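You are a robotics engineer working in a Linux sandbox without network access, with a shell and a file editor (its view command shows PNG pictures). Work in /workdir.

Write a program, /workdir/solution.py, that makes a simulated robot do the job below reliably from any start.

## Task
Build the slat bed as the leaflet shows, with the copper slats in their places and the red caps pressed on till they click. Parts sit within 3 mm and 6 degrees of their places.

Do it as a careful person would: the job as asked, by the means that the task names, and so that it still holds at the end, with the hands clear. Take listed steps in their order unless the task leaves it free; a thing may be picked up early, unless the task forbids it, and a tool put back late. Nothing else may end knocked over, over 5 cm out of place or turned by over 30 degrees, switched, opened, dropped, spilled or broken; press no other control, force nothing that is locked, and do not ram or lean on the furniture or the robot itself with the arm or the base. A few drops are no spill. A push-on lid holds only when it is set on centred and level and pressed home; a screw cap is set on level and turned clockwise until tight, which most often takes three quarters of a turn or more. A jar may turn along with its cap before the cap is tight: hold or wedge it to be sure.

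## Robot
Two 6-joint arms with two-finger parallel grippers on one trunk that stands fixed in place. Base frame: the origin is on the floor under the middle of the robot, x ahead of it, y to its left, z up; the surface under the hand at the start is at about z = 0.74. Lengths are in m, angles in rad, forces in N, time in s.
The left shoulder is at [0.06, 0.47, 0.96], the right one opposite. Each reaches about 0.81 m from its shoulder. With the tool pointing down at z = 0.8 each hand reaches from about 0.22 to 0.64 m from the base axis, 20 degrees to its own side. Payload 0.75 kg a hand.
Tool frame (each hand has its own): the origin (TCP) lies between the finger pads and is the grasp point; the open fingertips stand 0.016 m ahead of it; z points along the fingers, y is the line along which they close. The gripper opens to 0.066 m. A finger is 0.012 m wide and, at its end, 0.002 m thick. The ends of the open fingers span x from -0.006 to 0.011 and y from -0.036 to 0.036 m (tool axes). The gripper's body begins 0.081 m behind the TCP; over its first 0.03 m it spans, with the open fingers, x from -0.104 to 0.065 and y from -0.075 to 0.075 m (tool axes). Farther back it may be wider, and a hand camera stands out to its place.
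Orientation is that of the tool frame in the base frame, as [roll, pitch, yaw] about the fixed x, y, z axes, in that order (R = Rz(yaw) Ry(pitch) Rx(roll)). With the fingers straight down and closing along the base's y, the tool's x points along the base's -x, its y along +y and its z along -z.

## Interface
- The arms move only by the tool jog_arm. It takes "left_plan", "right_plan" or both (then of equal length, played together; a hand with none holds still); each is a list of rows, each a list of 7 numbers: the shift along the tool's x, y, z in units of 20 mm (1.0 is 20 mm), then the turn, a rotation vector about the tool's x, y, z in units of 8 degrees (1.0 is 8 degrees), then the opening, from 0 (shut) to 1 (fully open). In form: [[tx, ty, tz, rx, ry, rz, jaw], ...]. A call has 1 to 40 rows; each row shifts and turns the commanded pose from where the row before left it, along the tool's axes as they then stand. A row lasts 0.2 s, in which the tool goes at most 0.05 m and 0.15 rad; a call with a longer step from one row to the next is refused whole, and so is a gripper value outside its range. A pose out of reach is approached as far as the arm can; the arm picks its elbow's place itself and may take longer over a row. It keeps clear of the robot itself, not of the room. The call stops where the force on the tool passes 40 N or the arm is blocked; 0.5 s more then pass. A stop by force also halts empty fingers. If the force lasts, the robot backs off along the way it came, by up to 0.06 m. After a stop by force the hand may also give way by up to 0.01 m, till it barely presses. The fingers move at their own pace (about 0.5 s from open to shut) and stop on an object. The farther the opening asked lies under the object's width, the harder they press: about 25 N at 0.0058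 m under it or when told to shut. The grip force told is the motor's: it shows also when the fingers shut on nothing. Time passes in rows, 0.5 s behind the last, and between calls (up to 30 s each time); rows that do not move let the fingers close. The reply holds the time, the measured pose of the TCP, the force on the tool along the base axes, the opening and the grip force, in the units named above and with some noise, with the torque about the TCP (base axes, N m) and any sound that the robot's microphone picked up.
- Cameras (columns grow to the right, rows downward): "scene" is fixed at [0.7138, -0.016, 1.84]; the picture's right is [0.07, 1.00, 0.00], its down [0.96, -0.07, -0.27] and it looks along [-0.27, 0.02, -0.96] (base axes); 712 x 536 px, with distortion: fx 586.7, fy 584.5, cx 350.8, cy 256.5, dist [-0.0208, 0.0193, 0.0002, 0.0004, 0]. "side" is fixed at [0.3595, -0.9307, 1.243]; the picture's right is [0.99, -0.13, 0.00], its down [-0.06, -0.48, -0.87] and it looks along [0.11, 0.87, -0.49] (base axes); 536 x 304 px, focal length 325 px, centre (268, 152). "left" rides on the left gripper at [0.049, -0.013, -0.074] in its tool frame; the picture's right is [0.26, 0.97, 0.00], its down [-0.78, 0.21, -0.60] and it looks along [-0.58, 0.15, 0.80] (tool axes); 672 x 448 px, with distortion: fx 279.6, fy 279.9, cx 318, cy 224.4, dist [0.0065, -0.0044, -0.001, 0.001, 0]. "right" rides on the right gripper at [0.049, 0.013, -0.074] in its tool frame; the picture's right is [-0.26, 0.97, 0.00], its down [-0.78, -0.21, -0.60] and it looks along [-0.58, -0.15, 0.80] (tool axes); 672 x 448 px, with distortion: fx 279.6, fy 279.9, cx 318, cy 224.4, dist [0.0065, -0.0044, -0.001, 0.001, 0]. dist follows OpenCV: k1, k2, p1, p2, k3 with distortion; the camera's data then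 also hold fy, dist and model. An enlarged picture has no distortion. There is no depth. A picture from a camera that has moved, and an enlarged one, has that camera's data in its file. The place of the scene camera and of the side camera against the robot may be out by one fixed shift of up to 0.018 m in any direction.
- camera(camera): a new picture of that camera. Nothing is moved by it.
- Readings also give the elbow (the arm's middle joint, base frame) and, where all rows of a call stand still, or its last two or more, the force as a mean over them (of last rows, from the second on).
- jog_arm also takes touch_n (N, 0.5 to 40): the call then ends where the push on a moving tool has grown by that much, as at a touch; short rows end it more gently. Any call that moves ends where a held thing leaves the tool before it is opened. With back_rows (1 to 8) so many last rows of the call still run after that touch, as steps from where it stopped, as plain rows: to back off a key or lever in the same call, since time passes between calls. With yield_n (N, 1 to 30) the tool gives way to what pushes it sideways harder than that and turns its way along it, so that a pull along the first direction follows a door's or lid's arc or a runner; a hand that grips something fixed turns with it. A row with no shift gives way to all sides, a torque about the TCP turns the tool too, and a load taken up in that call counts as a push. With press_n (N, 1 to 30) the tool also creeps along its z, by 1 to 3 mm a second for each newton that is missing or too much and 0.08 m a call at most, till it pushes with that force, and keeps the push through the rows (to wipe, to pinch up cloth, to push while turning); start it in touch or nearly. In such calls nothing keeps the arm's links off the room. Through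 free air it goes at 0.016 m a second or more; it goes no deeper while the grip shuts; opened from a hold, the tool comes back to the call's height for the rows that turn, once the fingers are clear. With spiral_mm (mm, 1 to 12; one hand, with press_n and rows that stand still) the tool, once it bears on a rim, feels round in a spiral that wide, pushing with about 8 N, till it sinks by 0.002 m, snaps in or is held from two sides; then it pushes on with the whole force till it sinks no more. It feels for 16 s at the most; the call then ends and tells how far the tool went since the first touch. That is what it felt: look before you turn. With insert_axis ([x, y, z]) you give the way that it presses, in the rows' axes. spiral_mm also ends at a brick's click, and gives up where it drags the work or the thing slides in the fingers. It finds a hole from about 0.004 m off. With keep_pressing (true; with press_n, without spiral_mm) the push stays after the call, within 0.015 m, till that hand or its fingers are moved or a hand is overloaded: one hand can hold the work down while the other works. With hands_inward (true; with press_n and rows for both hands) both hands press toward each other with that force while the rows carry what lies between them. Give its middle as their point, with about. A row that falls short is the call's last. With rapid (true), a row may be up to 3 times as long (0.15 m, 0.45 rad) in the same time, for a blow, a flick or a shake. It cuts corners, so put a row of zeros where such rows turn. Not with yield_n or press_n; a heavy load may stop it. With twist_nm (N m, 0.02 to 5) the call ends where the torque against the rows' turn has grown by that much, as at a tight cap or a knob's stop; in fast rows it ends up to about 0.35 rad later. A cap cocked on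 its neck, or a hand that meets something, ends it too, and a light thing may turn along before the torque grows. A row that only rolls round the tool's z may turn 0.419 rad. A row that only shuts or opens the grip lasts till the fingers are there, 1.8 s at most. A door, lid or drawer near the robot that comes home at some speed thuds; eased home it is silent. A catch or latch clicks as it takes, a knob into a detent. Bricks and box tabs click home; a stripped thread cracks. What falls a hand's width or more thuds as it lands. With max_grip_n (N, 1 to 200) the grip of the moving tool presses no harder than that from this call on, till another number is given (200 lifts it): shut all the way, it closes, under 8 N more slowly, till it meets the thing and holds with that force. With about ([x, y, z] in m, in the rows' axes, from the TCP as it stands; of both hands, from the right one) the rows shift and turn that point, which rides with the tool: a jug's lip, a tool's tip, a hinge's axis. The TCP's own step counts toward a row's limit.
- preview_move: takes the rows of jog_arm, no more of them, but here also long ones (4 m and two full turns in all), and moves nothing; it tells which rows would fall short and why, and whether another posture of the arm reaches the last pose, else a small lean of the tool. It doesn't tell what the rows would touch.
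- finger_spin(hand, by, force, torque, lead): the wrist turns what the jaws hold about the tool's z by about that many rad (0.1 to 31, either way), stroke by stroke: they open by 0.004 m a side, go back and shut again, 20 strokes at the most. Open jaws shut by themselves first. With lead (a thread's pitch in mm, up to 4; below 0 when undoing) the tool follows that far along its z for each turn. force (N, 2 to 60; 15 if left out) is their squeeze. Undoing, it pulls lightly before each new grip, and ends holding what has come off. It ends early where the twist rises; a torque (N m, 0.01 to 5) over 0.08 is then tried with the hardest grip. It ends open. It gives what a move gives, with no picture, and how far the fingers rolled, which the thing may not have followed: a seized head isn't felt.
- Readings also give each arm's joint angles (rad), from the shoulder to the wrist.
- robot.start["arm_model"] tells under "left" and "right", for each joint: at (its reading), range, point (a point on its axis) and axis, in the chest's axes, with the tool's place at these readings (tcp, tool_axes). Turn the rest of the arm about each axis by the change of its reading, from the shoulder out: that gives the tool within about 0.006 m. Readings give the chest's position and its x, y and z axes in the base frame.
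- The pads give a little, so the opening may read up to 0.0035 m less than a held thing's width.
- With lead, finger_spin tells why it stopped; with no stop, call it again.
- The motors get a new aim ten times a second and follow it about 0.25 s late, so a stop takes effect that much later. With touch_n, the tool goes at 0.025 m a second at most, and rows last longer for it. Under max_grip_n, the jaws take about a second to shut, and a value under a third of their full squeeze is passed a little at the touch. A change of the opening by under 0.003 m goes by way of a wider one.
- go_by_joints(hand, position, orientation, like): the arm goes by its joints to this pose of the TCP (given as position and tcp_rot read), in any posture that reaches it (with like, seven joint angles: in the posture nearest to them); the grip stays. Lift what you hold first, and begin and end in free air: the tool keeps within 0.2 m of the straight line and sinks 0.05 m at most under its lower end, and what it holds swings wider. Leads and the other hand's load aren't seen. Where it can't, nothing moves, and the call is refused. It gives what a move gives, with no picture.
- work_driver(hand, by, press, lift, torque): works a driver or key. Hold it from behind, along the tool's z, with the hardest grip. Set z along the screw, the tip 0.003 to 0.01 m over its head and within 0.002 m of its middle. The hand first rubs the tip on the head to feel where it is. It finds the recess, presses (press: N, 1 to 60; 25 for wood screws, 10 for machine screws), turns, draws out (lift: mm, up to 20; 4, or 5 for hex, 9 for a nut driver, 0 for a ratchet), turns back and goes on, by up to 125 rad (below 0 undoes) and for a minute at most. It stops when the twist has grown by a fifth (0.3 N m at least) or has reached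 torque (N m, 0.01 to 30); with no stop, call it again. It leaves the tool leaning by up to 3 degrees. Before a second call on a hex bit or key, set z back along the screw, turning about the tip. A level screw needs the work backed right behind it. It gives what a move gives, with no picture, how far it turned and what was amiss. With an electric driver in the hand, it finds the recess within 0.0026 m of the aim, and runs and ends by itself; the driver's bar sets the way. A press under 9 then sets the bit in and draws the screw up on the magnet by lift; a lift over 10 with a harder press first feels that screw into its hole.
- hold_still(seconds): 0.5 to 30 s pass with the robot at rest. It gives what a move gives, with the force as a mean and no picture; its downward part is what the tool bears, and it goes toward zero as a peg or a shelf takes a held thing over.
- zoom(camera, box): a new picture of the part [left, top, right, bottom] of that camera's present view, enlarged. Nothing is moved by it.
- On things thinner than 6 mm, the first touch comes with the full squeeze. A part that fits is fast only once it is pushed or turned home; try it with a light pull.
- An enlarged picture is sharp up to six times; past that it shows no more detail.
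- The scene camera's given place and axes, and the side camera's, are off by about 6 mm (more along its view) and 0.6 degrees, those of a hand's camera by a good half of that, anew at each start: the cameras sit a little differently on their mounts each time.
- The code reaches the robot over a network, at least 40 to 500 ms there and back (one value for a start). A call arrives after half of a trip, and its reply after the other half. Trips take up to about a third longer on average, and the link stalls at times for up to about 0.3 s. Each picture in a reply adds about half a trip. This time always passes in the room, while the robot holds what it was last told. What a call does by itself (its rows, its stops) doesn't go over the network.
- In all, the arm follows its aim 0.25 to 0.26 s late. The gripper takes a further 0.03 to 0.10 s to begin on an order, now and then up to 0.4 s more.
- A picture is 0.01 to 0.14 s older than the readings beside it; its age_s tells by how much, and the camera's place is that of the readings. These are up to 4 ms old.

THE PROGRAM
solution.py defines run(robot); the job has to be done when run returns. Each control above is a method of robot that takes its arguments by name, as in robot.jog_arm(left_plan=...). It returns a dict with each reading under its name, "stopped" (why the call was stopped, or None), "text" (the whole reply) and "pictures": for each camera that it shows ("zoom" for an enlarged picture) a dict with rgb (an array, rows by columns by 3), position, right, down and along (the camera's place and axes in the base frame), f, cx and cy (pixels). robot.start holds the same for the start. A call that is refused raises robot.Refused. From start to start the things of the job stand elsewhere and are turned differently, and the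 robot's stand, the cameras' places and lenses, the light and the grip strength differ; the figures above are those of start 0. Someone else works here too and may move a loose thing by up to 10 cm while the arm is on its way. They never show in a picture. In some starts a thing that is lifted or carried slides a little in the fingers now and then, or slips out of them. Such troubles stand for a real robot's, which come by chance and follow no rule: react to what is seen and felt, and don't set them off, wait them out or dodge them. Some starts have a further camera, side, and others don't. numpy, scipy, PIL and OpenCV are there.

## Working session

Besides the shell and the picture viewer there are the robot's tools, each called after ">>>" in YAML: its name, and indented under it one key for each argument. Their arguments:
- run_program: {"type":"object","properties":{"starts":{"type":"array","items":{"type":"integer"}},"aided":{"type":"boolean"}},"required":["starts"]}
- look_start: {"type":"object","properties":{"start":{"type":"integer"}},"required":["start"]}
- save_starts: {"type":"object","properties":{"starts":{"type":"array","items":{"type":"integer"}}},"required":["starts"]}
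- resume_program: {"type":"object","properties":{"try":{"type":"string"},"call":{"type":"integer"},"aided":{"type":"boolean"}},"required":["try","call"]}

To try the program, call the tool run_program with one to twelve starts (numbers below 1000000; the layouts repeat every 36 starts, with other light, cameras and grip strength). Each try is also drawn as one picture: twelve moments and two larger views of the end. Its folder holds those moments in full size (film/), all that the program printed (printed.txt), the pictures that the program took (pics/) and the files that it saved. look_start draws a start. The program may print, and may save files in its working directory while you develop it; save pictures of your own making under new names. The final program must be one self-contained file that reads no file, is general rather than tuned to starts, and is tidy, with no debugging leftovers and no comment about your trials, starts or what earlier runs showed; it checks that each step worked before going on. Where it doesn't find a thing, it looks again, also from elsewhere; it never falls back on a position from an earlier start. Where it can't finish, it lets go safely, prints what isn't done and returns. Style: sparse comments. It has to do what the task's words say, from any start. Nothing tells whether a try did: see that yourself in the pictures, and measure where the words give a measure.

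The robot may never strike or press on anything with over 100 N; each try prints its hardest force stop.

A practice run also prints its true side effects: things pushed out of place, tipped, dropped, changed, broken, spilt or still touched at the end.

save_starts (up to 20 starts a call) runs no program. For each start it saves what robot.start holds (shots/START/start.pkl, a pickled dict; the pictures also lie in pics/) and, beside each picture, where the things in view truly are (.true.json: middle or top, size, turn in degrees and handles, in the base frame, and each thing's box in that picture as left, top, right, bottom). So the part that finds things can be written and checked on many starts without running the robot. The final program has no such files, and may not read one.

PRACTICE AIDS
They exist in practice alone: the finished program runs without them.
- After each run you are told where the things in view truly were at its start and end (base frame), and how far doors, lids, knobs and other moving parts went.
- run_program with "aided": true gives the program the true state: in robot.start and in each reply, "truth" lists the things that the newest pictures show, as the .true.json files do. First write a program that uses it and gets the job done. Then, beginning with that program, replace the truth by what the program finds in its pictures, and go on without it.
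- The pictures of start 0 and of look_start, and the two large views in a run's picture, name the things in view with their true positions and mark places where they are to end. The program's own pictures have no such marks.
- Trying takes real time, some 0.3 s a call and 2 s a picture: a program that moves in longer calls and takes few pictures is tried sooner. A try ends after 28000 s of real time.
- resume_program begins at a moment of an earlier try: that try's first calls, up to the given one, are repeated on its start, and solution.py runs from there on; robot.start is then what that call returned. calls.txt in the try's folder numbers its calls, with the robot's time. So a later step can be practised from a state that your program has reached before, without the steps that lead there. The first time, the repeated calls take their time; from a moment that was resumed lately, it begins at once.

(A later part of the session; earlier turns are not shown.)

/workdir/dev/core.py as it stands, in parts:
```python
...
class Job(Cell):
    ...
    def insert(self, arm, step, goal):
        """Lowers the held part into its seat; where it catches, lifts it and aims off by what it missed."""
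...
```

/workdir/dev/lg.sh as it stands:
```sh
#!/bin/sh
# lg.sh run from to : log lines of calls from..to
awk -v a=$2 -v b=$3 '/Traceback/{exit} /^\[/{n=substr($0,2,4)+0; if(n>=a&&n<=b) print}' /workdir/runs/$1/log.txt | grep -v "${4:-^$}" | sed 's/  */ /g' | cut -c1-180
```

>>> run_program:
  starts: [118,85,86,87,88,89,90,91,92,93]

```text
start 118: the simulator could not run this start; take another

start 85: the simulator could not run this start; take another

start 86: the simulator could not run this start; take another

start 87: the simulator could not run this start; take another

start 88: the simulator could not run this start; take another

start 89: the simulator could not run this start; take another

start 90: the simulator could not run this start; take another

start 91: the simulator could not run this start; take another

start 92: the simulator could not run this start; take another

start 93: the simulator could not run this start; take another
```

```bash
cd /workdir; ls runs | tail -12; cat /tmp/mem.txt | head -20; free -m; uptime; ps aux --sort=-rss | head -5 | cut -c1-150; python -c "import sys; sys.path.insert(0,'dev'); import wrap; print('import ok')"
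```

```text
025_start36
025_start37
025_start40
025_start67
026_start74
026_start77
026_start78
026_start80
026_start81
026_start82
026_start83
026_start84
Mem:            3984         373        3400          13         456        3611
               total        used        free      shared  buff/cache   available
Mem:            3984         375        3397          13         456        3608
Swap:              0           0           0
 13:14:22 up 51 min,  0 users,  load average: 1.26, 0.96, 0.59
USER       PID %CPU %MEM    VSZ   RSS TTY      STAT START   TIME COMMAND
root         1  1.0  0.3  66736 13936 ?        S<Ll 12:22   0:33 /process_api --firecracker-init --addr 0.0.0.0:2024 --max-ws-buffer-size 32768 --bloc
agent     1503  0.0  0.1   5780  4744 ?        Ss   12:26   0:00 bash /dev/fd/3
agent     2622  0.0  0.1   5260  4204 ?        S    13:14   0:00 sh -c for i in $(seq 1 80); do free -m | sed -n 2p; sleep 30; done
import ok
```

>>> run_program:
  starts: [154,121,122,123,124,125,126,127]

```text
start 154: the program ran to its end; ended at 1324 s after 620 calls; force stops 0; side effects: none; picture: runs/028_start154/film.png
truly, at the start (base frame, m): slat frame middle [0.498, -0.024, 0.773], turned -13.0 degrees; slag pan middle [0.537, -0.457, 0.755], turned 0.0 degrees; slat comb middle [0.485, -0.267, 0.768], turned 0.0 degrees; slat comb middle [0.485, -0.297, 0.768], turned 0.0 degrees; steel slat middle [0.442, 0.281, 0.769], turned -6.0 degrees; steel slat middle [0.439, 0.255, 0.769], turned -6.0 degrees; copper slat middle [0.452, 0.385, 0.769], turned -6.0 degrees; steel slat middle [0.437, 0.229, 0.769], turned -6.0 degrees; copper slat middle [0.449, 0.359, 0.769], turned -6.0 degrees; copper slat middle [0.447, 0.333,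 0.769], turned -6.0 degrees; steel slat middle [0.434, 0.203, 0.769], turned -6.0 degrees; copper slat middle [0.444, 0.307, 0.769], turned -6.0 degrees; steel slat middle [0.432, 0.178, 0.769], turned -6.0 degrees; steel slat middle [0.429, 0.152, 0.769], turned -6.0 degrees; fence middle [0.524, -0.198, 0.758], turned -1.0 degrees; fence middle [0.481, -0.34, 0.763], turned -175.0 degrees
truly, at the end (base frame, m): slat frame middle [0.408, 0.015, 0.773], turned -4.0 degrees; slag pan middle [0.408, 0.015, 0.757], turned -3.0 degrees; slat comb middle [0.411, 0.069, 0.768], turned 176.0 degrees; slat comb middle [0.405, -0.039, 0.768], turned -4.0 degrees; steel slat middle [0.525, 0.008, 0.79], turned 87.0 degrees; steel slat middle [0.499, 0.01, 0.79], turned 87.0 degrees; copper slat middle [0.473, 0.011, 0.79], turned 87.0 degrees; steel slat middle [0.447, 0.012, 0.79], turned -93.0 degrees; copper slat middle [0.421, 0.014, 0.79], turned -93.0 degrees; copper slat middle [0.395, 0.015, 0.79], turned -93.0 degrees; steel slat middle [0.369, 0.017, 0.79], turned -94.0 degrees; copper slat middle [0.343, 0.018, 0.79], turned -93.0 degrees; steel slat middle [0.317, 0.02, 0.79], turned -93.0 degrees; steel slat middle [0.291, 0.023, 0.79], turned -93.0 degrees; fence middle [0.413, 0.09, 0.808], turned 176.0 degrees; fence middle [0.403, -0.061, 0.808], turned 176.0 degrees
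[372] T: the fingers missed the fence
calls 620 sim 1324s real 1154s todo 0

start 121: the program ran to its end; ended at 1370 s after 578 calls; force stops 0; side effects: none; picture: runs/028_start121/film.png
truly, at the start (base frame, m): slat frame middle [0.466, 0.006, 0.773], turned 177.0 degrees; slag pan middle [0.537, -0.457, 0.755], turned 0.0 degrees; slat comb middle [0.485, -0.267, 0.768], turned 0.0 degrees; slat comb middle [0.485, -0.297, 0.768], turned 0.0 degrees; steel slat middle [0.473, 0.273, 0.769], turned -1.0 degrees; steel slat middle [0.472, 0.247, 0.769], turned -1.0 degrees; copper slat middle [0.474, 0.377, 0.769], turned -1.0 degrees; steel slat middle [0.472, 0.221, 0.769], turned -1.0 degrees; copper slat middle [0.473, 0.351, 0.769], turned -1.0 degrees; copper slat middle [0.473, 0.325, 0.769], turned -1.0 degrees; steel slat middle [0.472, 0.195, 0.769], turned -1.0 degrees; copper slat middle [0.473, 0.299, 0.769], turned -1.0 degrees; steel slat middle [0.471, 0.169, 0.769], turned -1.0 degrees; steel slat middle [0.471, 0.143, 0.769], turned -1.0 degrees; fence middle [0.485, -0.34, 0.763], turned 0.0 degrees; fence middle [0.485, -0.385, 0.763], turned 0.0 degrees
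truly, at the end (base frame, m): slat frame middle [0.407, 0.016, 0.773], turned 177.0 degrees; slag pan middle [0.407, 0.015, 0.757], turned 177.0 degrees; slat comb middle [0.409, 0.069, 0.768], turned 177.0 degrees; slat comb middle [0.405, -0.038, 0.768], turned -3.0 degrees; steel slat middle [0.524, 0.01, 0.79], turned 87.0 degrees; steel slat middle [0.498, 0.012, 0.79], turned 87.0 degrees; copper slat middle [0.472, 0.013, 0.79], turned 87.0 degrees; steel slat middle [0.446, 0.015, 0.79], turned 88.0 degrees; copper slat middle [0.42, 0.015, 0.79], turned -93.0 degrees; copper slat middle [0.394, 0.017, 0.79], turned -93.0 degrees; steel slat middle [0.369, 0.018, 0.79], turned -92.0 degrees; copper slat middle [0.342, 0.02, 0.79], turned -93.0 degrees; steel slat middle [0.316, 0.02, 0.79], turned -93.0 degrees; steel slat middle [0.29, 0.021, 0.79], turned -93.0 degrees; fence middle [0.411, 0.091, 0.808], turned -3.0 degrees; fence middle [0.403, -0.061, 0.808], turned -3.0 degrees
[470] T: the fingers do not get down to the cap
[488] T: the fingers do not get down to the cap
[506] T: the fingers do not get down to the cap
[524] T: the fingers do not get down to the cap
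[542] T: the fingers do not get down to the cap
[560] T: the fingers do not get down to the cap
[578] T: the fingers do not get down to the cap
EXC Trouble('the fingers do not get down to the cap') (1610, 'grasp')
calls 578 sim 1370s real 1176s todo 3

start 122: the program ran to its end; ended at 1903 s after 726 calls; force stops 0; side effects: none; picture: runs/028_start122/film.png
truly, at the start (base frame, m): slat frame middle [0.645, -0.111, 0.773], turned -93.0 degrees; slag pan middle [0.637, -0.512, 0.755], turned 1.0 degrees; slat comb middle [0.581, -0.323, 0.768], turned 1.0 degrees; slat comb middle [0.582, -0.353, 0.768], turned 1.0 degrees; steel slat middle [0.532, 0.229, 0.769], turned -12.0 degrees; steel slat middle [0.527, 0.203, 0.769], turned -12.0 degrees; copper slat middle [0.553, 0.331, 0.769], turned -12.0 degrees; steel slat middle [0.521, 0.178, 0.769], turned -12.0 degrees; copper slat middle [0.548, 0.305, 0.769], turned -12.0 degrees; copper slat middle [0.543, 0.28, 0.769], turned -12.0 degrees; steel slat middle [0.516, 0.152, 0.769], turned -12.0 degrees; copper slat middle [0.537, 0.254, 0.769], turned -12.0 degrees; steel slat middle [0.511, 0.127, 0.769], turned -12.0 degrees; steel slat middle [0.505, 0.102, 0.769], turned -12.0 degrees; fence middle [0.583, -0.396, 0.763], turned 1.0 degrees; fence middle [0.583, -0.441, 0.763], turned 1.0 degrees
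truly, at the end (base frame, m): slat frame middle [0.452, -0.095, 0.773], turned -90.0 degrees; slag pan middle [0.452, -0.095, 0.757], turned 90.0 degrees; slat comb middle [0.398, -0.094, 0.768], turned 90.0 degrees; slat comb middle [0.506, -0.094, 0.768], turned 90.0 degrees; steel slat middle [0.451, 0.023, 0.79], turned 0.0 degrees; steel slat middle [0.452, -0.003, 0.79], turned 0.0 degrees; copper slat middle [0.453, -0.029, 0.79], turned 0.0 degrees; steel slat middle [0.451, -0.055, 0.79], turned 0.0 degrees; copper slat middle [0.452, -0.081, 0.79], turned -180.0 degrees; copper slat middle [0.451, -0.107, 0.79], turned -180.0 degrees; steel slat middle [0.453, -0.133, 0.79], turned -180.0 degrees; copper slat middle [0.452, -0.159, 0.79], turned -180.0 degrees; steel slat middle [0.452, -0.185, 0.79], turned -180.0 degrees; steel slat middle [0.453, -0.211, 0.79], turned 180.0 degrees; fence middle [0.377, -0.095, 0.808], turned 90.0 degrees; fence middle [0.528, -0.095, 0.808], turned 90.0 degrees
[429] T: the steel slat does not sit right
calls 726 sim 1903s real 1689s todo 0

start 123: the program ran to its end; ended at 1345 s after 597 calls; force stops 0; side effects: none; picture: runs/028_start123/film.png
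truly, at the start (base frame, m): slat frame middle [0.504, -0.014, 0.773], turned 175.0 degrees; slag pan middle [0.537, -0.407, 0.755], turned 0.0 degrees; slat comb middle [0.485, -0.217, 0.768], turned 0.0 degrees; slat comb middle [0.485, -0.247, 0.768], turned 0.0 degrees; steel slat middle [0.528, 0.333, 0.769], turned 4.0 degrees; steel slat middle [0.53, 0.307, 0.769], turned 4.0 degrees; copper slat middle [0.52, 0.437, 0.769], turned 4.0 degrees; steel slat middle [0.532, 0.281, 0.769], turned 4.0 degrees; copper slat middle [0.522, 0.411, 0.769], turned 4.0 degrees; copper slat middle [0.524, 0.385, 0.769], turned 4.0 degrees; steel slat middle [0.534, 0.255, 0.769], turned 4.0 degrees; copper slat middle [0.526, 0.359, 0.769], turned 4.0 degrees; steel slat middle [0.536, 0.229, 0.769], turned 4.0 degrees; steel slat middle [0.538, 0.203, 0.769], turned 4.0 degrees; fence middle [0.485, -0.29, 0.763], turned 0.0 degrees; fence middle [0.485, -0.335, 0.763], turned 0.0 degrees
truly, at the end (base frame, m): slat frame middle [0.394, 0.028, 0.773], turned 175.0 degrees; slag pan middle [0.394, 0.027, 0.757], turned 176.0 degrees; slat comb middle [0.399, 0.081, 0.768], turned 175.0 degrees; slat comb middle [0.39, -0.026, 0.768], turned -5.0 degrees; steel slat middle [0.512, 0.018, 0.79], turned 85.0 degrees; steel slat middle [0.486, 0.02, 0.79], turned 85.0 degrees; copper slat middle [0.459, 0.023, 0.79], turned -95.0 degrees; steel slat middle [0.433, 0.025, 0.79], turned 85.0 degrees; copper slat middle [0.408, 0.027, 0.79], turned -95.0 degrees; copper slat middle [0.382, 0.029, 0.79], turned -95.0 degrees; steel slat middle [0.356, 0.031, 0.79], turned -95.0 degrees; copper slat middle [0.33, 0.033, 0.79], turned -95.0 degrees; steel slat middle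 [0.304, 0.035, 0.79], turned -95.0 degrees; steel slat middle [0.278, 0.036, 0.79], turned -95.0 degrees; fence middle [0.4, 0.103, 0.808], turned -5.0 degrees; fence middle [0.388, -0.048, 0.808], turned -5.0 degrees
calls 597 sim 1345s real 1173s todo 0

start 124: the program ran to its end; ended at 1244 s after 610 calls; force stops 0; side effects: none; picture: runs/028_start124/film.png
truly, at the start (base frame, m): slat frame middle [0.47, 0.06, 0.773], turned 16.0 degrees; slag pan middle [0.537, -0.357, 0.755], turned 0.0 degrees; slat comb middle [0.485, -0.167, 0.768], turned 0.0 degrees; slat comb middle [0.485, -0.197, 0.768], turned 0.0 degrees; steel slat middle [0.467, 0.376, 0.769], turned 9.0 degrees; steel slat middle [0.471, 0.351, 0.769], turned 9.0 degrees; copper slat middle [0.451, 0.479, 0.769], turned 9.0 degrees; steel slat middle [0.475, 0.325, 0.769], turned 9.0 degrees; copper slat middle [0.455, 0.453, 0.769], turned 9.0 degrees; copper slat middle [0.459, 0.428, 0.769], turned 9.0 degrees; steel slat middle [0.479, 0.299, 0.769], turned 9.0 degrees; copper slat middle [0.463, 0.402, 0.769], turned 9.0 degrees; steel slat middle [0.482, 0.273, 0.769], turned 9.0 degrees; steel slat middle [0.486, 0.248, 0.769], turned 9.0 degrees; fence middle [0.485, -0.24, 0.763], turned 0.0 degrees; fence middle [0.485, -0.285, 0.763], turned 0.0 degrees
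truly, at the end (base frame, m): slat frame middle [0.424, -0.003, 0.773], turned 15.0 degrees; slag pan middle [0.424, -0.002, 0.757], turned -165.0 degrees; slat comb middle [0.41, 0.048, 0.768], turned 15.0 degrees; slat comb middle [0.437, -0.056, 0.768], turned 15.0 degrees; steel slat middle [0.537, 0.026, 0.79], turned 105.0 degrees; steel slat middle [0.512, 0.019, 0.79], turned 105.0 degrees; copper slat middle [0.486, 0.013, 0.79], turned 105.0 degrees; steel slat middle [0.462, 0.006, 0.79], turned -75.0 degrees; copper slat middle [0.436, -0.001, 0.79], turned -75.0 degrees; copper slat middle [0.411, -0.006, 0.79], turned -75.0 degrees; steel slat middle [0.386, -0.013, 0.79], turned -75.0 degrees; copper slat middle [0.361, -0.021, 0.79], turned -75.0 degrees; steel slat middle [0.336, -0.027, 0.79], turned -75.0 degrees; steel slat middle [0.311, -0.034, 0.79], turned -75.0 degrees; fence middle [0.404, 0.07, 0.808], turned 15.0 degrees; fence middle [0.444, -0.077, 0.808], turned 15.0 degrees
[563] T: the fingers missed the cap
calls 610 sim 1244s real 1127s todo 0

start 125: the program ran to its end; ended at 1233 s after 561 calls; force stops 0; side effects: none; picture: runs/028_start125/film.png
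truly, at the start (base frame, m): slat frame middle [0.489, 0.002, 0.773], turned -90.0 degrees; slag pan middle [0.487, -0.407, 0.755], turned 0.0 degrees; slat comb middle [0.435, -0.217, 0.768], turned 0.0 degrees; slat comb middle [0.435, -0.247, 0.768], turned 0.0 degrees; steel slat middle [0.411, 0.333, 0.769], turned -5.0 degrees; steel slat middle [0.408, 0.307, 0.769], turned -5.0 degrees; copper slat middle [0.42, 0.436, 0.769], turned -5.0 degrees; steel slat middle [0.406, 0.281, 0.769], turned -5.0 degrees; copper slat middle [0.418, 0.411, 0.769], turned -5.0 degrees; copper slat middle [0.415, 0.385, 0.769], turned -5.0 degrees; steel slat middle [0.404, 0.255, 0.769], turned -5.0 degrees; copper slat middle [0.413, 0.359, 0.769], turned -5.0 degrees; steel slat middle [0.402, 0.229, 0.769], turned -5.0 degrees; steel slat middle [0.399, 0.203, 0.769], turned -5.0 degrees; fence middle [0.435, -0.29, 0.763], turned 0.0 degrees; fence middle [0.435, -0.335, 0.763], turned 0.0 degrees
truly, at the end (base frame, m): slat frame middle [0.378, 0.004, 0.773], turned -90.0 degrees; slag pan middle [0.379, 0.005, 0.757], turned 90.0 degrees; slat comb middle [0.324, 0.003, 0.768], turned 90.0 degrees; slat comb middle [0.432, 0.003, 0.768], turned 90.0 degrees; steel slat middle [0.379, 0.12, 0.79], turned 0.0 degrees; steel slat middle [0.378, 0.094, 0.79], turned 0.0 degrees; copper slat middle [0.379, 0.068, 0.79], turned 0.0 degrees; steel slat middle [0.377, 0.043, 0.79], turned 0.0 degrees; copper slat middle [0.378, 0.016, 0.79], turned 0.0 degrees; copper slat middle [0.379, -0.01, 0.79], turned 0.0 degrees; steel slat middle [0.378, -0.036, 0.79], turned 0.0 degrees; copper slat middle [0.379, -0.062, 0.79], turned 180.0 degrees; steel slat middle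 [0.378, -0.088, 0.79], turned 180.0 degrees; steel slat middle [0.378, -0.114, 0.79], turned 0.0 degrees; fence middle [0.303, 0.004, 0.808], turned 90.0 degrees; fence middle [0.455, 0.003, 0.808], turned -90.0 degrees
[487] T: the fingers do not get down to the cap
[501] T: the fingers do not get down to the cap
[513] T: the fingers do not get down to the cap
[525] T: the fingers do not get down to the cap
[537] T: the fingers do not get down to the cap
[549] T: the fingers do not get down to the cap
[561] T: the fingers do not get down to the cap
EXC Trouble('the fingers do not get down to the cap') (1610, 'grasp')
calls 561 sim 1233s real 1059s todo 3

start 126: the program ran to its end; ended at 1322 s after 645 calls; force stops 0; side effects: none; picture: runs/028_start126/film.png
truly, at the start (base frame, m): slat frame middle [0.487, -0.104, 0.773], turned -86.0 degrees; slag pan middle [0.487, -0.507, 0.755], turned 0.0 degrees; slat comb middle [0.435, -0.317, 0.768], turned 0.0 degrees; slat comb middle [0.435, -0.347, 0.768], turned 0.0 degrees; steel slat middle [0.429, 0.235, 0.769], turned -7.0 degrees; steel slat middle [0.425, 0.209, 0.769], turned -7.0 degrees; copper slat middle [0.442, 0.338, 0.769], turned -7.0 degrees; steel slat middle [0.422, 0.183, 0.769], turned -7.0 degrees; copper slat middle [0.439, 0.312, 0.769], turned -7.0 degrees; copper slat middle [0.435, 0.286, 0.769], turned -7.0 degrees; steel slat middle [0.419, 0.157, 0.769], turned -7.0 degrees; copper slat middle [0.432, 0.261, 0.769], turned -7.0 degrees; steel slat middle [0.415, 0.132, 0.769], turned -7.0 degrees; steel slat middle [0.412, 0.106, 0.769], turned -7.0 degrees; fence middle [0.435, -0.39, 0.763], turned 0.0 degrees; fence middle [0.435, -0.435,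 0.763], turned 0.0 degrees
truly, at the end (base frame, m): slat frame middle [0.487, -0.104, 0.773], turned -86.0 degrees; slag pan middle [0.488, -0.104, 0.757], turned 93.0 degrees; slat comb middle [0.542, -0.101, 0.768], turned -86.0 degrees; slat comb middle [0.434, -0.107, 0.768], turned 94.0 degrees; steel slat middle [0.496, -0.221, 0.79], turned 3.0 degrees; steel slat middle [0.494, -0.195, 0.79], turned 3.0 degrees; copper slat middle [0.492, -0.169, 0.79], turned 3.0 degrees; steel slat middle [0.49, -0.143, 0.79], turned 3.0 degrees; copper slat middle [0.488, -0.117, 0.79], turned 4.0 degrees; copper slat middle [0.486, -0.091, 0.79], turned 3.0 degrees; steel slat middle [0.485, -0.065, 0.79], turned 3.0 degrees; copper slat middle [0.483, -0.039, 0.79], turned 3.0 degrees; steel slat middle [0.481, -0.013, 0.79], turned 4.0 degrees; steel slat middle [0.48, 0.012, 0.79], turned 3.0 degrees; fence middle [0.563, -0.099, 0.808], turned -86.0 degrees; fence middle [0.412, -0.109, 0.808], turned 94.0 degrees
calls 645 sim 1322s real 1242s todo 0

start 127: the program ran to its end; ended at 466 s after 241 calls; force stops 0; side effects: none; picture: runs/028_start127/film.png
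truly, at the start (base frame, m): slat frame middle [0.552, -0.062, 0.773], turned -7.0 degrees; slag pan middle [0.61, -0.449, 0.755], turned 1.0 degrees; slat comb middle [0.555, -0.259, 0.768], turned 1.0 degrees; slat comb middle [0.556, -0.289, 0.768], turned 1.0 degrees; steel slat middle [0.495, 0.282, 0.769], turned -1.0 degrees; steel slat middle [0.495, 0.256, 0.769], turned -1.0 degrees; copper slat middle [0.497, 0.386, 0.769], turned -1.0 degrees; steel slat middle [0.495, 0.23, 0.769], turned -1.0 degrees; copper slat middle [0.496, 0.36, 0.769], turned -1.0 degrees; copper slat middle [0.496, 0.334, 0.769], turned -1.0 degrees; steel slat middle [0.495, 0.204, 0.769], turned -1.0 degrees; copper slat middle [0.496, 0.308, 0.769], turned -1.0 degrees; steel slat middle [0.494, 0.179, 0.769], turned -1.0 degrees; steel slat middle [0.494, 0.153, 0.769], turned -1.0 degrees; fence middle [0.556, -0.332, 0.763], turned 1.0 degrees; fence middle [0.557, -0.377, 0.763], turned 1.0 degrees
truly, at the end (base frame, m): slat frame middle [0.552, -0.062, 0.773], turned -7.0 degrees; slag pan middle [0.61, -0.449, 0.755], turned 1.0 degrees; slat comb middle [0.555, -0.259, 0.768], turned 1.0 degrees; slat comb middle [0.556, -0.289, 0.768], turned 1.0 degrees; steel slat middle [0.495, 0.282, 0.769], turned -1.0 degrees; steel slat middle [0.495, 0.256, 0.769], turned -1.0 degrees; copper slat middle [0.497, 0.386, 0.769], turned -1.0 degrees; steel slat middle [0.495, 0.23, 0.769], turned -1.0 degrees; copper slat middle [0.496, 0.36, 0.769], turned -1.0 degrees; copper slat middle [0.496, 0.334, 0.769], turned -1.0 degrees; steel slat middle [0.495, 0.204, 0.769], turned -1.0 degrees; copper slat middle [0.496, 0.308, 0.769], turned -1.0 degrees; steel slat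 middle [0.494, 0.179, 0.769], turned -1.0 degrees; steel slat middle [0.494, 0.153, 0.769], turned -1.0 degrees; fence middle [0.556, -0.332, 0.763], turned 1.0 degrees; fence middle [0.557, -0.377, 0.763], turned 1.0 degrees
[61] T: cannot find the cap
[89] T: cannot find the cap
[119] T: cannot find the cap
[149] T: cannot find the cap
[179] T: cannot find the cap
[210] T: cannot find the cap
[241] T: cannot find the cap
EXC Trouble('cannot find the cap') (1426, 'find')
calls 241 sim 466s real 425s todo 19
```

```bash
cd /workdir; tail -3 /tmp/mem.txt; sort -k3 -n /tmp/mem.txt | tail -1; sh dev/lg.sh 028_start121 464 490 'route' | cut -c1-170; echo; sh dev/lg.sh 028_start125 482 502 'route' | cut -c1-170; echo;  sh dev/lg.sh 028_start127 38 62 'route\| \. ' | cut -c1-170
```

```text
Mem:            3984         347        2611          13        1283        3637
Mem:            3984         355        2077          13        1812        3629
Mem:            3984         390        2923          13         926        3594
Mem:            3984        1084        2282          13         867        2900
[ 464] . jog l n12 F[12.6 -8.7 -1.2] o0.0 err [ 0.4 -0.9 -0. ]
[ 465] . jog l n4 F[ 1.9 -2. 1.6] o66.3 
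[ 465] inspect left cap
[ 466] fit 0466_169 right f1004 cap:0.81/48 fr:0.65/200 co:0.76/185 co:0.85/32 fe:0.84/90 fe:0.77/207 z2=3 d [ 0.5 0.9 -1.7] (555.0 84.8 795.2 | -63.3 t2.1) 0.3s
[ 467] fit 0467_170 left f280 cap:0.70/40 fr:0.75/126 co:0.88/34 co:0.74/74 fe:0.88/81 fe:0.79/87 z2=3 d [-0.3 -1.2 0.4] (554.7 83.6 795.6 | -63.4 t1.5) 0.2s
[ 467] -> inspect (143.1 76.5 55.6 | -60.2 t1.5) doubt 0.29
[ 467] -> fasten (True, array([ 0.1, 0.5, -0.9]))
[ 467] fit cap
[ 467] take right cap (0.0 0.0 0.0 | 120.0 t0.0) 
[ 467] poise right cap (-3.1 5.4 19.5 | -60.0 t20.0)
[ 468] . jog r n20 F[ 3.9 6.2 -4.1] o65.8 err [0.9 1.1 0.9]
[ 469] fit 0469_171 right f280 cap:0.89/41 z2=0 d [-0.2 0.7 0. ] (274.2 -304.7 740.0 | -0.2 t0.0) 0.1s
[ 469] grasp right cap (0.0 0.0 0.0 | 120.0 t0.0) 
[ 470] . jog r n15 F[1.3 1.9 3.4] o35.9 err [-0.9 7.6 16.6]
[ 470] miss [-1.2 7.7 16.5] [ 7.8 16.5]
[ 470] TROUBLE the fingers do not get down to the cap
[ 470] recover
[ 471] . jog r n4 F[1.9 2.3 2.1] o43.0 
[ 472] . jog l n40 F[0.9 7.7 1. ] o66.3 
[ 473] . jog l n2 F[1.4 7.9 0.6] o66.3 err [ 0. 0.6 -0.4]
[ 474] . jog r n13 F[ 0.4 -0.2 -6.1] o43.0 err [-1.8 6.1 14.8]
[ 475] . jog r n40 F[ 0. -0.6 -4.7] o66.2 
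[ 476] . jog r n10 F[-0.4 -0.9 -3.7] o66.2 err [-1.8 4.5 14.7]
[ 477] fit 0477_172 scene f1540 frame:0.78/458 co:0.81/119 co:0.81/116 st:0.91/93 st:0.80/94 st:0.92/95 z2=8 d [-0. -0. 0.] (407.6 15.2 739.9 | -3.2 t0.1) 0.3s
[ 477] hunt cap
[ 479] watch right cap 
[ 480] . jog r n40 F[5.3 4.7 0.4] o66.2 
[ 481] . jog r n3 F[4.3 2.5 0. ] o66.2 err [-1.1 5.2 16.2]
[ 481] watch left cap 
[ 482] . jog l n40 F[-3.6 5. -0.6] o66.3 
[ 483] . jog l n13 F[-3.2 10.2 -1.9] o66.3 err [ 0.9 0.3 -0.2]
[ 485] fit 0485_173 scene f3104 cap:0.81/40 z2=0 d [ 0. -0. 0.] (273.6 -305.4 740.1 | -0.2 t0.0) 0.0s
[ 485] fit 0485_174 left f875 cap:0.79/42 z2=0 d [-0. -0. -0.] (273.6 -305.4 740.1 | -0.2 t0.0) 0.0s
[ 485] fit 0485_175 right f577 cap:0.78/37 z2=0 d [-0. -0. -0.] (273.6 -305.4 740.1 | -0.2 t0.0) 0.0s
[ 485] -> hunt (np.True_, '(273.6 -305.4 740.1 | ypr -0.2 -0.0 -0.0)', False)
[ 485] fit cap
[ 485] take right cap (0.0 0.0 0.0 | 120.0 t0.0) 
[ 485] poise right cap (-3.1 5.4 19.5 | -60.0 t20.0)
[ 486] . jog r n30 F[-2.9 -3.8 1.4] o66.2 err [-1.6 5.9 16.4]
[ 487] fit 0487_176 right f280 cap:0.87/40 z2=0 d [-0.4 0.3 0. ] (273.2 -305.1 740.2 | -0.2 t0.0) 0.1s
[ 487] grasp right cap (0.0 0.0 0.0 | 120.0 t0.0) 
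[ 488] . jog r n16 F[0.9 1.7 3.9] o36.0 err [-0.9 6.9 16.5]
[ 488] miss [-1.2 7. 16.4] [ 7.1 16.4]
[ 488] TROUBLE the fingers do not get down to the cap
[ 488] recover
[ 489] . jog r n4 F[0.1 1.1 2.9] o43.2 
[ 490] . jog l n40 F[3.3 6.7 1.6] o66.3 

[ 482] . jog l n4 F[ 1.5 -1.7 -3.1] o66.1 
[ 482] inspect left cap
[ 483] fit 0483_168 right f746 cap:0.79/35 fr:0.82/153 co:0.97/3 co:0.82/69 fe:0.86/195 fe:0.62/3 z2=3 d [ 0. 0.5 -2.2] (447.8 147.4 795.0 | -0.0 t0.4) 0.2s
[ 484] fit 0484_169 left f280 cap:0.77/38 fr:0.72/80 co:0.00/0 co:0.75/95 fe:0.74/210 fe:0.00/0 z2=1 d [-0.1 -0.3 0.3] (447.8 147.1 795.3 | 0.0 t0.5) 0.2s
[ 484] -> inspect (143.1 -76.2 55.0 | -90.1 t0.6) doubt 0.27
[ 484] -> fasten (True, array([ 0.1, -0.2, -1.5]))
[ 484] fit cap
[ 484] take right cap (0.0 0.0 0.0 | -30.0 t0.0) 
[ 484] poise right cap (6.6 -3.8 18.8 | 150.0 t30.0)
[ 485] . jog r n24 F[ 7.6 -0.5 -2.7] o66.0 err [ 3.8 -1.6 67.6]
[ 486] fit 0486_170 right f280 cap:0.77/30 z2=1 d [ 1.3 -0.7 -0. ] (283.0 -426.9 745.0 | 0.2 t0.0) 0.1s
[ 486] grasp right cap (0.0 0.0 0.0 | -30.0 t0.0) 
[ 487] . jog r n18 F[ 2.4 -0.7 2.3] o35.7 err [ 2.7 -4.1 67.6]
[ 487] miss [ 3. -4.9 67.1] [ 5.8 67.1]
[ 487] TROUBLE the fingers do not get down to the cap
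[ 487] recover
[ 488] . jog r n4 F[ 1.7 -0.5 2.2] o43.0 
[ 489] . jog l n40 F[1.8 6.8 1.9] o66.1 
[ 490] . jog l n4 F[0.8 6.2 1.6] o66.1 err [0.6 0.7 0.2]
[ 491] . jog r n10 F[ 0.3 0.4 -4.9] o43.0 err [ 2.9 -2.3 65.8]
[ 492] . jog r n30 F[ 0.7 -0.8 -4.2] o66.0 err [-0.3 -2.5 66.6]
[ 493] fit 0493_171 scene f1436 frame:0.79/448 co:0.86/106 co:0.80/107 st:0.83/101 st:0.88/100 st:0.84/99 z2=7 d [-0. -0. 0.] (371.9 3.8 740.3 | 90.2 t0.1) 0.3s
[ 493] hunt cap
[ 495] watch right cap 
[ 496] . jog r n36 F[3.4 0.4 1.6] o66.0 err [ 1.2 -1.9 66.4]
[ 496] watch left cap 
[ 498] fit 0498_172 scene f2544 cap:0.80/34 z2=0 d [-0. -0. 0.1] (281.6 -426.6 744.7 | 0.2 t0.0) 0.0s
[ 498] fit 0498_173 right f777 cap:0.86/28 z2=0 d [-0. 0. 0.] (281.6 -426.6 744.7 | 0.2 t0.0) 0.0s
[ 498] -> hunt (np.True_, '(281.6 -426.6 744.7 | ypr 0.2 -0.0 -0.0)', False)
[ 498] fit cap
[ 498] take right cap (0.0 0.0 0.0 | -30.0 t0.0) 
[ 498] poise right cap (6.6 -3.8 18.8 | 150.0 t30.0)
[ 499] . jog r n22 F[-6.9 1.4 1.1] o66.0 err [-0.1 -1.9 66.3]
[ 500] fit 0500_174 right f280 cap:0.80/30 z2=1 d [ 1. -0.3 0. ] (282.6 -426.9 744.7 | 0.2 t0.0) 0.1s
[ 500] grasp right cap (0.0 0.0 0.0 | -30.0 t0.0) 
[ 501] . jog r n18 F[ 2.2 -1. 4.4] o36.1 err [ 2.6 -3.9 66.2]
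[ 501] miss [ 2.8 -4.7 65.8] [ 5.5 65.8]
[ 501] TROUBLE the fingers do not get down to the cap
[ 501] recover
[ 502] . jog r n4 F[ 0.1 -0.2 2.3] o43.0 

[ 40] find cap cap cap cap
[ 41] locate cap 
[ 42] fit 0042_018 scene f2804 cap:0.66/41 z2=0 d [-0.5 0.7 0. ] (401.5 -538.3 740.0 | 1.3 t0.0) 0.2s
[ 42] locate cap 
[ 43] fit 0043_019 scene f2802 cap:0.34/40 z2=1 d [-0.9 4.9 0. ] (632.8 -527.5 740.0 | 1.3 t0.0) 0.2s
[ 44] fit 0044_020 scene f2804 cap:0.67/41 z2=0 d [-0.4 0.1 0. ] (365.7 -530.2 740.0 | 1.3 t0.0) 0.2s
[ 44] locate cap 
[ 45] fit 0045_021 scene f2802 cap:0.38/40 z2=0 d [ 0.8 0.5 -0. ] (634.0 -531.3 740.0 | 1.3 t0.0) 0.1s
[ 46] fit 0046_022 scene f2807 cap:0.73/45 z2=0 d [0.4 0.4 0. ] (354.7 -396.7 740.0 | 1.3 t0.0) 0.2s
[ 46] locate cap 
[ 47] fit 0047_023 scene f2802 cap:0.32/40 z2=0 d [-1. -1.3 -0. ] (632.2 -533.2 740.0 | 1.3 t0.0) 0.2s
[ 48] locate cap 
[ 49] fit 0049_024 scene f2800 cap:0.37/40 z2=1 d [ 0. 4. -0.] (633.0 -527.5 740.0 | 1.3 t0.0) 0.2s
[ 52] locate cap left
[ 54] locate cap left
[ 55] fit 0055_025 left f1681 cap:0.00/0 z2=0 d [0. 0. 0.] (695.0 678.9 740.0 | 1.3 t0.0) 0.0s
[ 58] locate cap right
[ 59] fit 0059_026 right f1683 cap:0.00/0 z2=0 d [0. 0. 0.] (662.4 474.4 740.0 | 1.3 t0.0) 0.0s
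[ 61] locate cap right
[ 61] TROUBLE cannot find the cap
[ 61] recover
```

```bash
cd /workdir; ls; wc -l src/*; cat dev/build.sh; cat dev/wrap.py; ls runs | tail -20
```

```text
dev
pics
runs
shots
solution.py
src
start0
v
   401 src/a_geometry.py
   426 src/b_vision.py
   295 src/c_arm.py
   184 src/d_cell.py
   788 src/e_job.py
  2094 total
#!/bin/sh
cd /workdir; cat src/[a-z]_*.py > dev/core.py
import os
os.environ['OMP_NUM_THREADS']=os.environ['OPENBLAS_NUM_THREADS']='1'
import sys,time,pickle,glob,traceback,functools,importlib.util,shutil
import numpy as np, cv2
np.set_printoptions(suppress=True,linewidth=220,precision=1)
shutil.copy('/workdir/dev/core.py','core_used.py') if os.path.basename(os.getcwd())!='workdir' else None
sys.path.insert(0,'/workdir/dev')
import core
from core import *
LOG=None; N=[0]; NOW=[0.0]; FITS=[0]; DEPTH=[0]
def log(*a):
    if a[0]=='  err': print(*a,end='',file=LOG,flush=True)
    else: print(f'\n[{N[0]:4d}]'+' '*DEPTH[0],*a,end='',file=LOG,flush=True)
def fmt(T): return '(%.1f %.1f %.1f | %.1f t%.1f)'%(*(T[:3,3]*1e3),np.degrees(yaw_of(T)),np.degrees(np.arccos(np.clip(abs(T[2,2]),0,1))))
def full(T):
    from scipy.spatial.transform import Rotation
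    return '(%.1f %.1f %.1f | ypr %.1f %.1f %.1f)'%(*(T[:3,3]*1e3),*Rotation.from_matrix(T[:3,:3]).as_euler('ZYX',degrees=True))
def gname(g):
    T=pose(R=rot_x(-g.spot.roll))@g.T; return 'x%.0f l%.0f t%.0f%s'%(carry(T,PAD)[0]*1e3,np.degrees(np.arcsin(T[0,2])),g.spot.tip,'E'*bool(g.spot.roll))
GLOB={k:v for k,v in vars(core).items() if isinstance(v,(Shape,Kind))}
GLOB.update({k+'.shape':v.shape for k,v in list(GLOB.items()) if isinstance(v,Kind) and v.shape is not FRAME})
IDS={id(v):k for k,v in GLOB.items()}
class P(pickle.Pickler):
    def persistent_id(s,o):
        if isinstance(o,Spy): return 'robot'
        if isinstance(o,np.ndarray) and o.dtype==np.uint8 and o.ndim==3: return ('img',)+o.shape
        return IDS.get(id(o))
class U(pickle.Unpickler):
    robot=None
    def persistent_load(s,k):
        if isinstance(k,tuple): return np.zeros(k[1:],'u1')
        return s.robot if k=='robot' else GLOB[k]
def dump(o,f):
    with open(f,'wb') as h: P(h).dump(o)
def load(f,robot=None):
    u=U(open(f,'rb')); u.robot=robot; return u.load()
class Spy:
    def __init__(s,r): s.r=r; s.start=r.start; s.Refused=r.Refused; s.f=open('calls.pkl','wb'); s.job=None; s.last=r.start
    def __getattr__(s,name):
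        def call(**k):
            try: r=getattr(s.r,name)(**k)
            except s.Refused as e:
                N[0]+=1; log('REFUSED',name,e); raise
            N[0]+=1; NOW[0]=r.get('time',NOW[0]); s.last=r
            slim={a:b for a,b in r.items() if a!='pictures'}
            aims={a.side:a.aim.copy() for a in s.job.arms} if s.job else None
            pickle.dump((N[0],name,k,slim,aims),s.f); s.f.flush()
            if name not in('camera','zoom'):
                sides=[h for h in('left','right') if h+'_plan' in k or k.get('hand')==h]
                snd=' | '.join(l for l in r['text'].split('\n') if not l.startswith(('time','left','right','chest','stopped')))[:120]
                log('.',name[:3],*[f"{h[0]} n{len(k.get(h+'_plan',[]))} F{np.array(r[h+'_force'])} o{r[h+'_opening']*1e3:.1f}" for h in sides],r['stopped'] or '',snd)
            return r
        return call
def overlay(fit,name,tag=''):
    v=fit.view; im=np.ascontiguousarray(v.rgb[...,::-1]); s=2 if BIG else 1
    if s>1: im=cv2.resize(im,None,fx=s,fy=s,interpolation=cv2.INTER_CUBIC)
    keep=fit.world.x.copy()
    for z,col in((np.zeros_like(fit.z),(255,0,255)),(fit.z,(0,255,0))):
        fit.world.x=fit.origin+fit.gain@z
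        for k,(thing,pts,*_) in enumerate(getattr(fit,'sets',[])):
            if col[0] and k: continue
            for u in v.pixel(carry(thing.T,pts)):
                if abs(u).max()<5000: cv2.circle(im,tuple(np.round(((u+.5)*s-.5)*16).astype(int).tolist()),10,col if k==0 else (255,255,0),-1,cv2.LINE_AA,4)
    fit.world.x=keep
    cv2.putText(im,tag,(4,im.shape[0]-6),0,.45,(0,255,255),1,cv2.LINE_AA)
    cv2.imwrite(name,im,[1,88])
QUIET=[False]; BIG=False; GOAL={}; MOVES=[]
def patch():
    oi=Fit.__init__; oid=Job.identify
    def identify(s,part,views,last,guesses):
        keep=[(v.log,v.maps) for v in views]; imgs=[cv2.imencode('.png',v.rgb)[1].tobytes() for v in views]
        for v in views: v.log=None; v.maps={}
        dump((s,part,views,last,guesses,imgs),f'hunt_{N[0]:04d}.pkl')
        for v,k in zip(views,keep): v.log,v.maps=k
        QUIET[0]=True
        try: r=oid(s,part,views,last,guesses)
        finally: QUIET[0]=False
        for v in views: v.unexplained=True; v.maps={}; s.fit_to(v,[part])
        return r
    Job.identify=identify
    def init(s,view,things,*a,**k):
        if QUIET[0]: return oi(s,view,things,*a,**k)
        job=SPY[0].job; FITS[0]+=1; tag=f'f/{N[0]:04d}_{FITS[0]:03d}'
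        if SAVE: 
            rgb,lg,maps=view.rgb,view.log,view.maps; view.log=None; view.maps={}
            dump((job,view,things,cv2.imencode('.png',rgb)[1].tobytes()),tag+'.pkl'); view.log,view.maps=lg,maps
        t0=time.time(); before=things[0].T; oi(s,view,things,*a,**k)
        keep=s.world.x.copy(); s.world.x=s.origin+s.gain@s.z; after=things[0].T; s.world.x=keep
        cam=next((a.side for a in job.arms if view.node.parent is a.camera),'scene')
        txt=f'{cam} f{view.f:.0f} '+' '.join(f'{t.name[:2] if i else t.name}:{s.share[t]:.2f}/{s.count[t]}' for i,t in enumerate(things[:6]))+f' z2={s.z@s.z:.0f}'
        log('fit',tag[2:],txt,'d',(after-before)[:3,3]*1e3,fmt(after),'%.1fs'%(time.time()-t0)); overlay(s,tag+'.jpg',txt)
    Fit.__init__=init
    def trace(cls,name,show=None,ck=False):
        f=getattr(cls,name,None)
        if f is None: return
        @functools.wraps(f)
        def g(s,*a,**k):
            SPY[0].job=s
            if ck: dump(s,f'ck_{NOW[0]:.2f}.pkl'); log('CK',f'{NOW[0]:.2f}')
            log(name,*[getattr(x,'side',None) or getattr(x,'name',None) or (fmt(x) if getattr(x,'shape',0)==(4,4) else '') for x in a]); DEPTH[0]+=1
            try:
                r=f(s,*a,**k)
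                if show: log('->',name,show(s,r,*a))
                return r
            except Trouble as e:
                if not hasattr(e,'told'): e.told=1; log('TROUBLE',e); print(f'[{N[0]}] T:',str(e)[:90])
                raise
            finally: DEPTH[0]-=1
        setattr(cls,name,g)
    for n in 'stand_up survey calibrate poise take release watch insert set_down clear_away relay press slide grasp find locate recover'.split(): trace(Job,n)
    trace(Job,'place_frame'); trace(Job,'fit'); trace(Job,'fasten',lambda s,r,c,g:(c.clicked,s.offsets(c,g.seat).mean(0)*1e3)); trace(Job,'hunt',lambda s,r,p:(r,full(p.T),p.node.parent is not None))
    trace(Job,'frame_goal',lambda s,r:r is not None and fmt(s.frame.T)+fmt(r))
    trace(Job,'route',lambda s,r,*a:r and [(l.arm.side,gname(l.end.grip),'%.1f'%l.end.cost) for l in r])
    trace(Job,'inspect',lambda s,r,arm,p,*a:fmt(inv(s.frame.T)@p.T)+' doubt %.2f'%(1e3*doubt(p.node,s.frame.node,p.box())))
    om=Arm.miss
    def miss(s,T,marks):
        r=om(s,T,marks); log('miss',(carry(s.T,marks)-carry(T,marks)).mean(0)*1e3,np.array(r)*1e3); return r
    Arm.miss=miss
    ol=Arm.lead
    def lead(s,postures):
        if len(postures): GOAL[s.side]=(postures[-1],s.q,s.held.name if s.held else '',sys._getframe(2).f_code.co_name)
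        return ol(s,postures)
    Arm.lead=lead
    osend=Cell.send
    def send(s,aims,*a,**k):
        osend(s,aims,*a,**k)
        for arm in aims:
            g=GOAL.pop(arm.side,None)
            if g:
                MOVES.append((N[0],arm.side,*g,arm.q,arm.aim)); log('  err',(links(arm.q)[2]-links(g[0])[2])[:3,3]*1e3)
    Cell.send=send
SPY=[None]; SAVE=True
def run(robot,main=None):
    global LOG
    LOG=open('log.txt','w'); os.makedirs('f',exist_ok=True); patch(); spy=SPY[0]=Spy(robot); t0=time.time()
    try:
        if robot.start.get('time',1)>0:
            f=open('/workdir/dev/resume.txt').read().strip(); log('resume',f); NOW[0]=float(f.split('ck_')[1][:-4])
            job=load(f,spy); job.__dict__.setdefault('part',None); [t.__dict__.setdefault('homes',[]) for t in job.things]; spy.job=job
            N[0]=int([l for l in open(os.path.dirname(f)+'/log.txt') if f"CK {NOW[0]:.2f}" in l][0][1:5])
        else: job=Job(spy); spy.job=job
        (main or Job.build)(job)
    except Exception as e:
        log(traceback.format_exc()); print('EXC',repr(e)[:200],traceback.extract_tb(e.__traceback__)[-1][1:3])
    job=spy.job
    if job:
        dump(job,'end.pkl'); pickle.dump(MOVES,open('moves.pkl','wb'))
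        for t in job.things: log('end',t.name,fmt(t.T),fmt(inv(job.frame.T)@t.T) if t.seat is not None else '')
        print('calls',N[0],'sim %.0fs'%NOW[0],'real %.0fs'%(time.time()-t0),'todo',len(job.todo))
025_start36
025_start37
025_start40
025_start67
026_start74
026_start77
026_start78
026_start80
026_start81
026_start82
026_start83
026_start84
028_start121
028_start122
028_start123
028_start124
028_start125
028_start126
028_start127
028_start154
```

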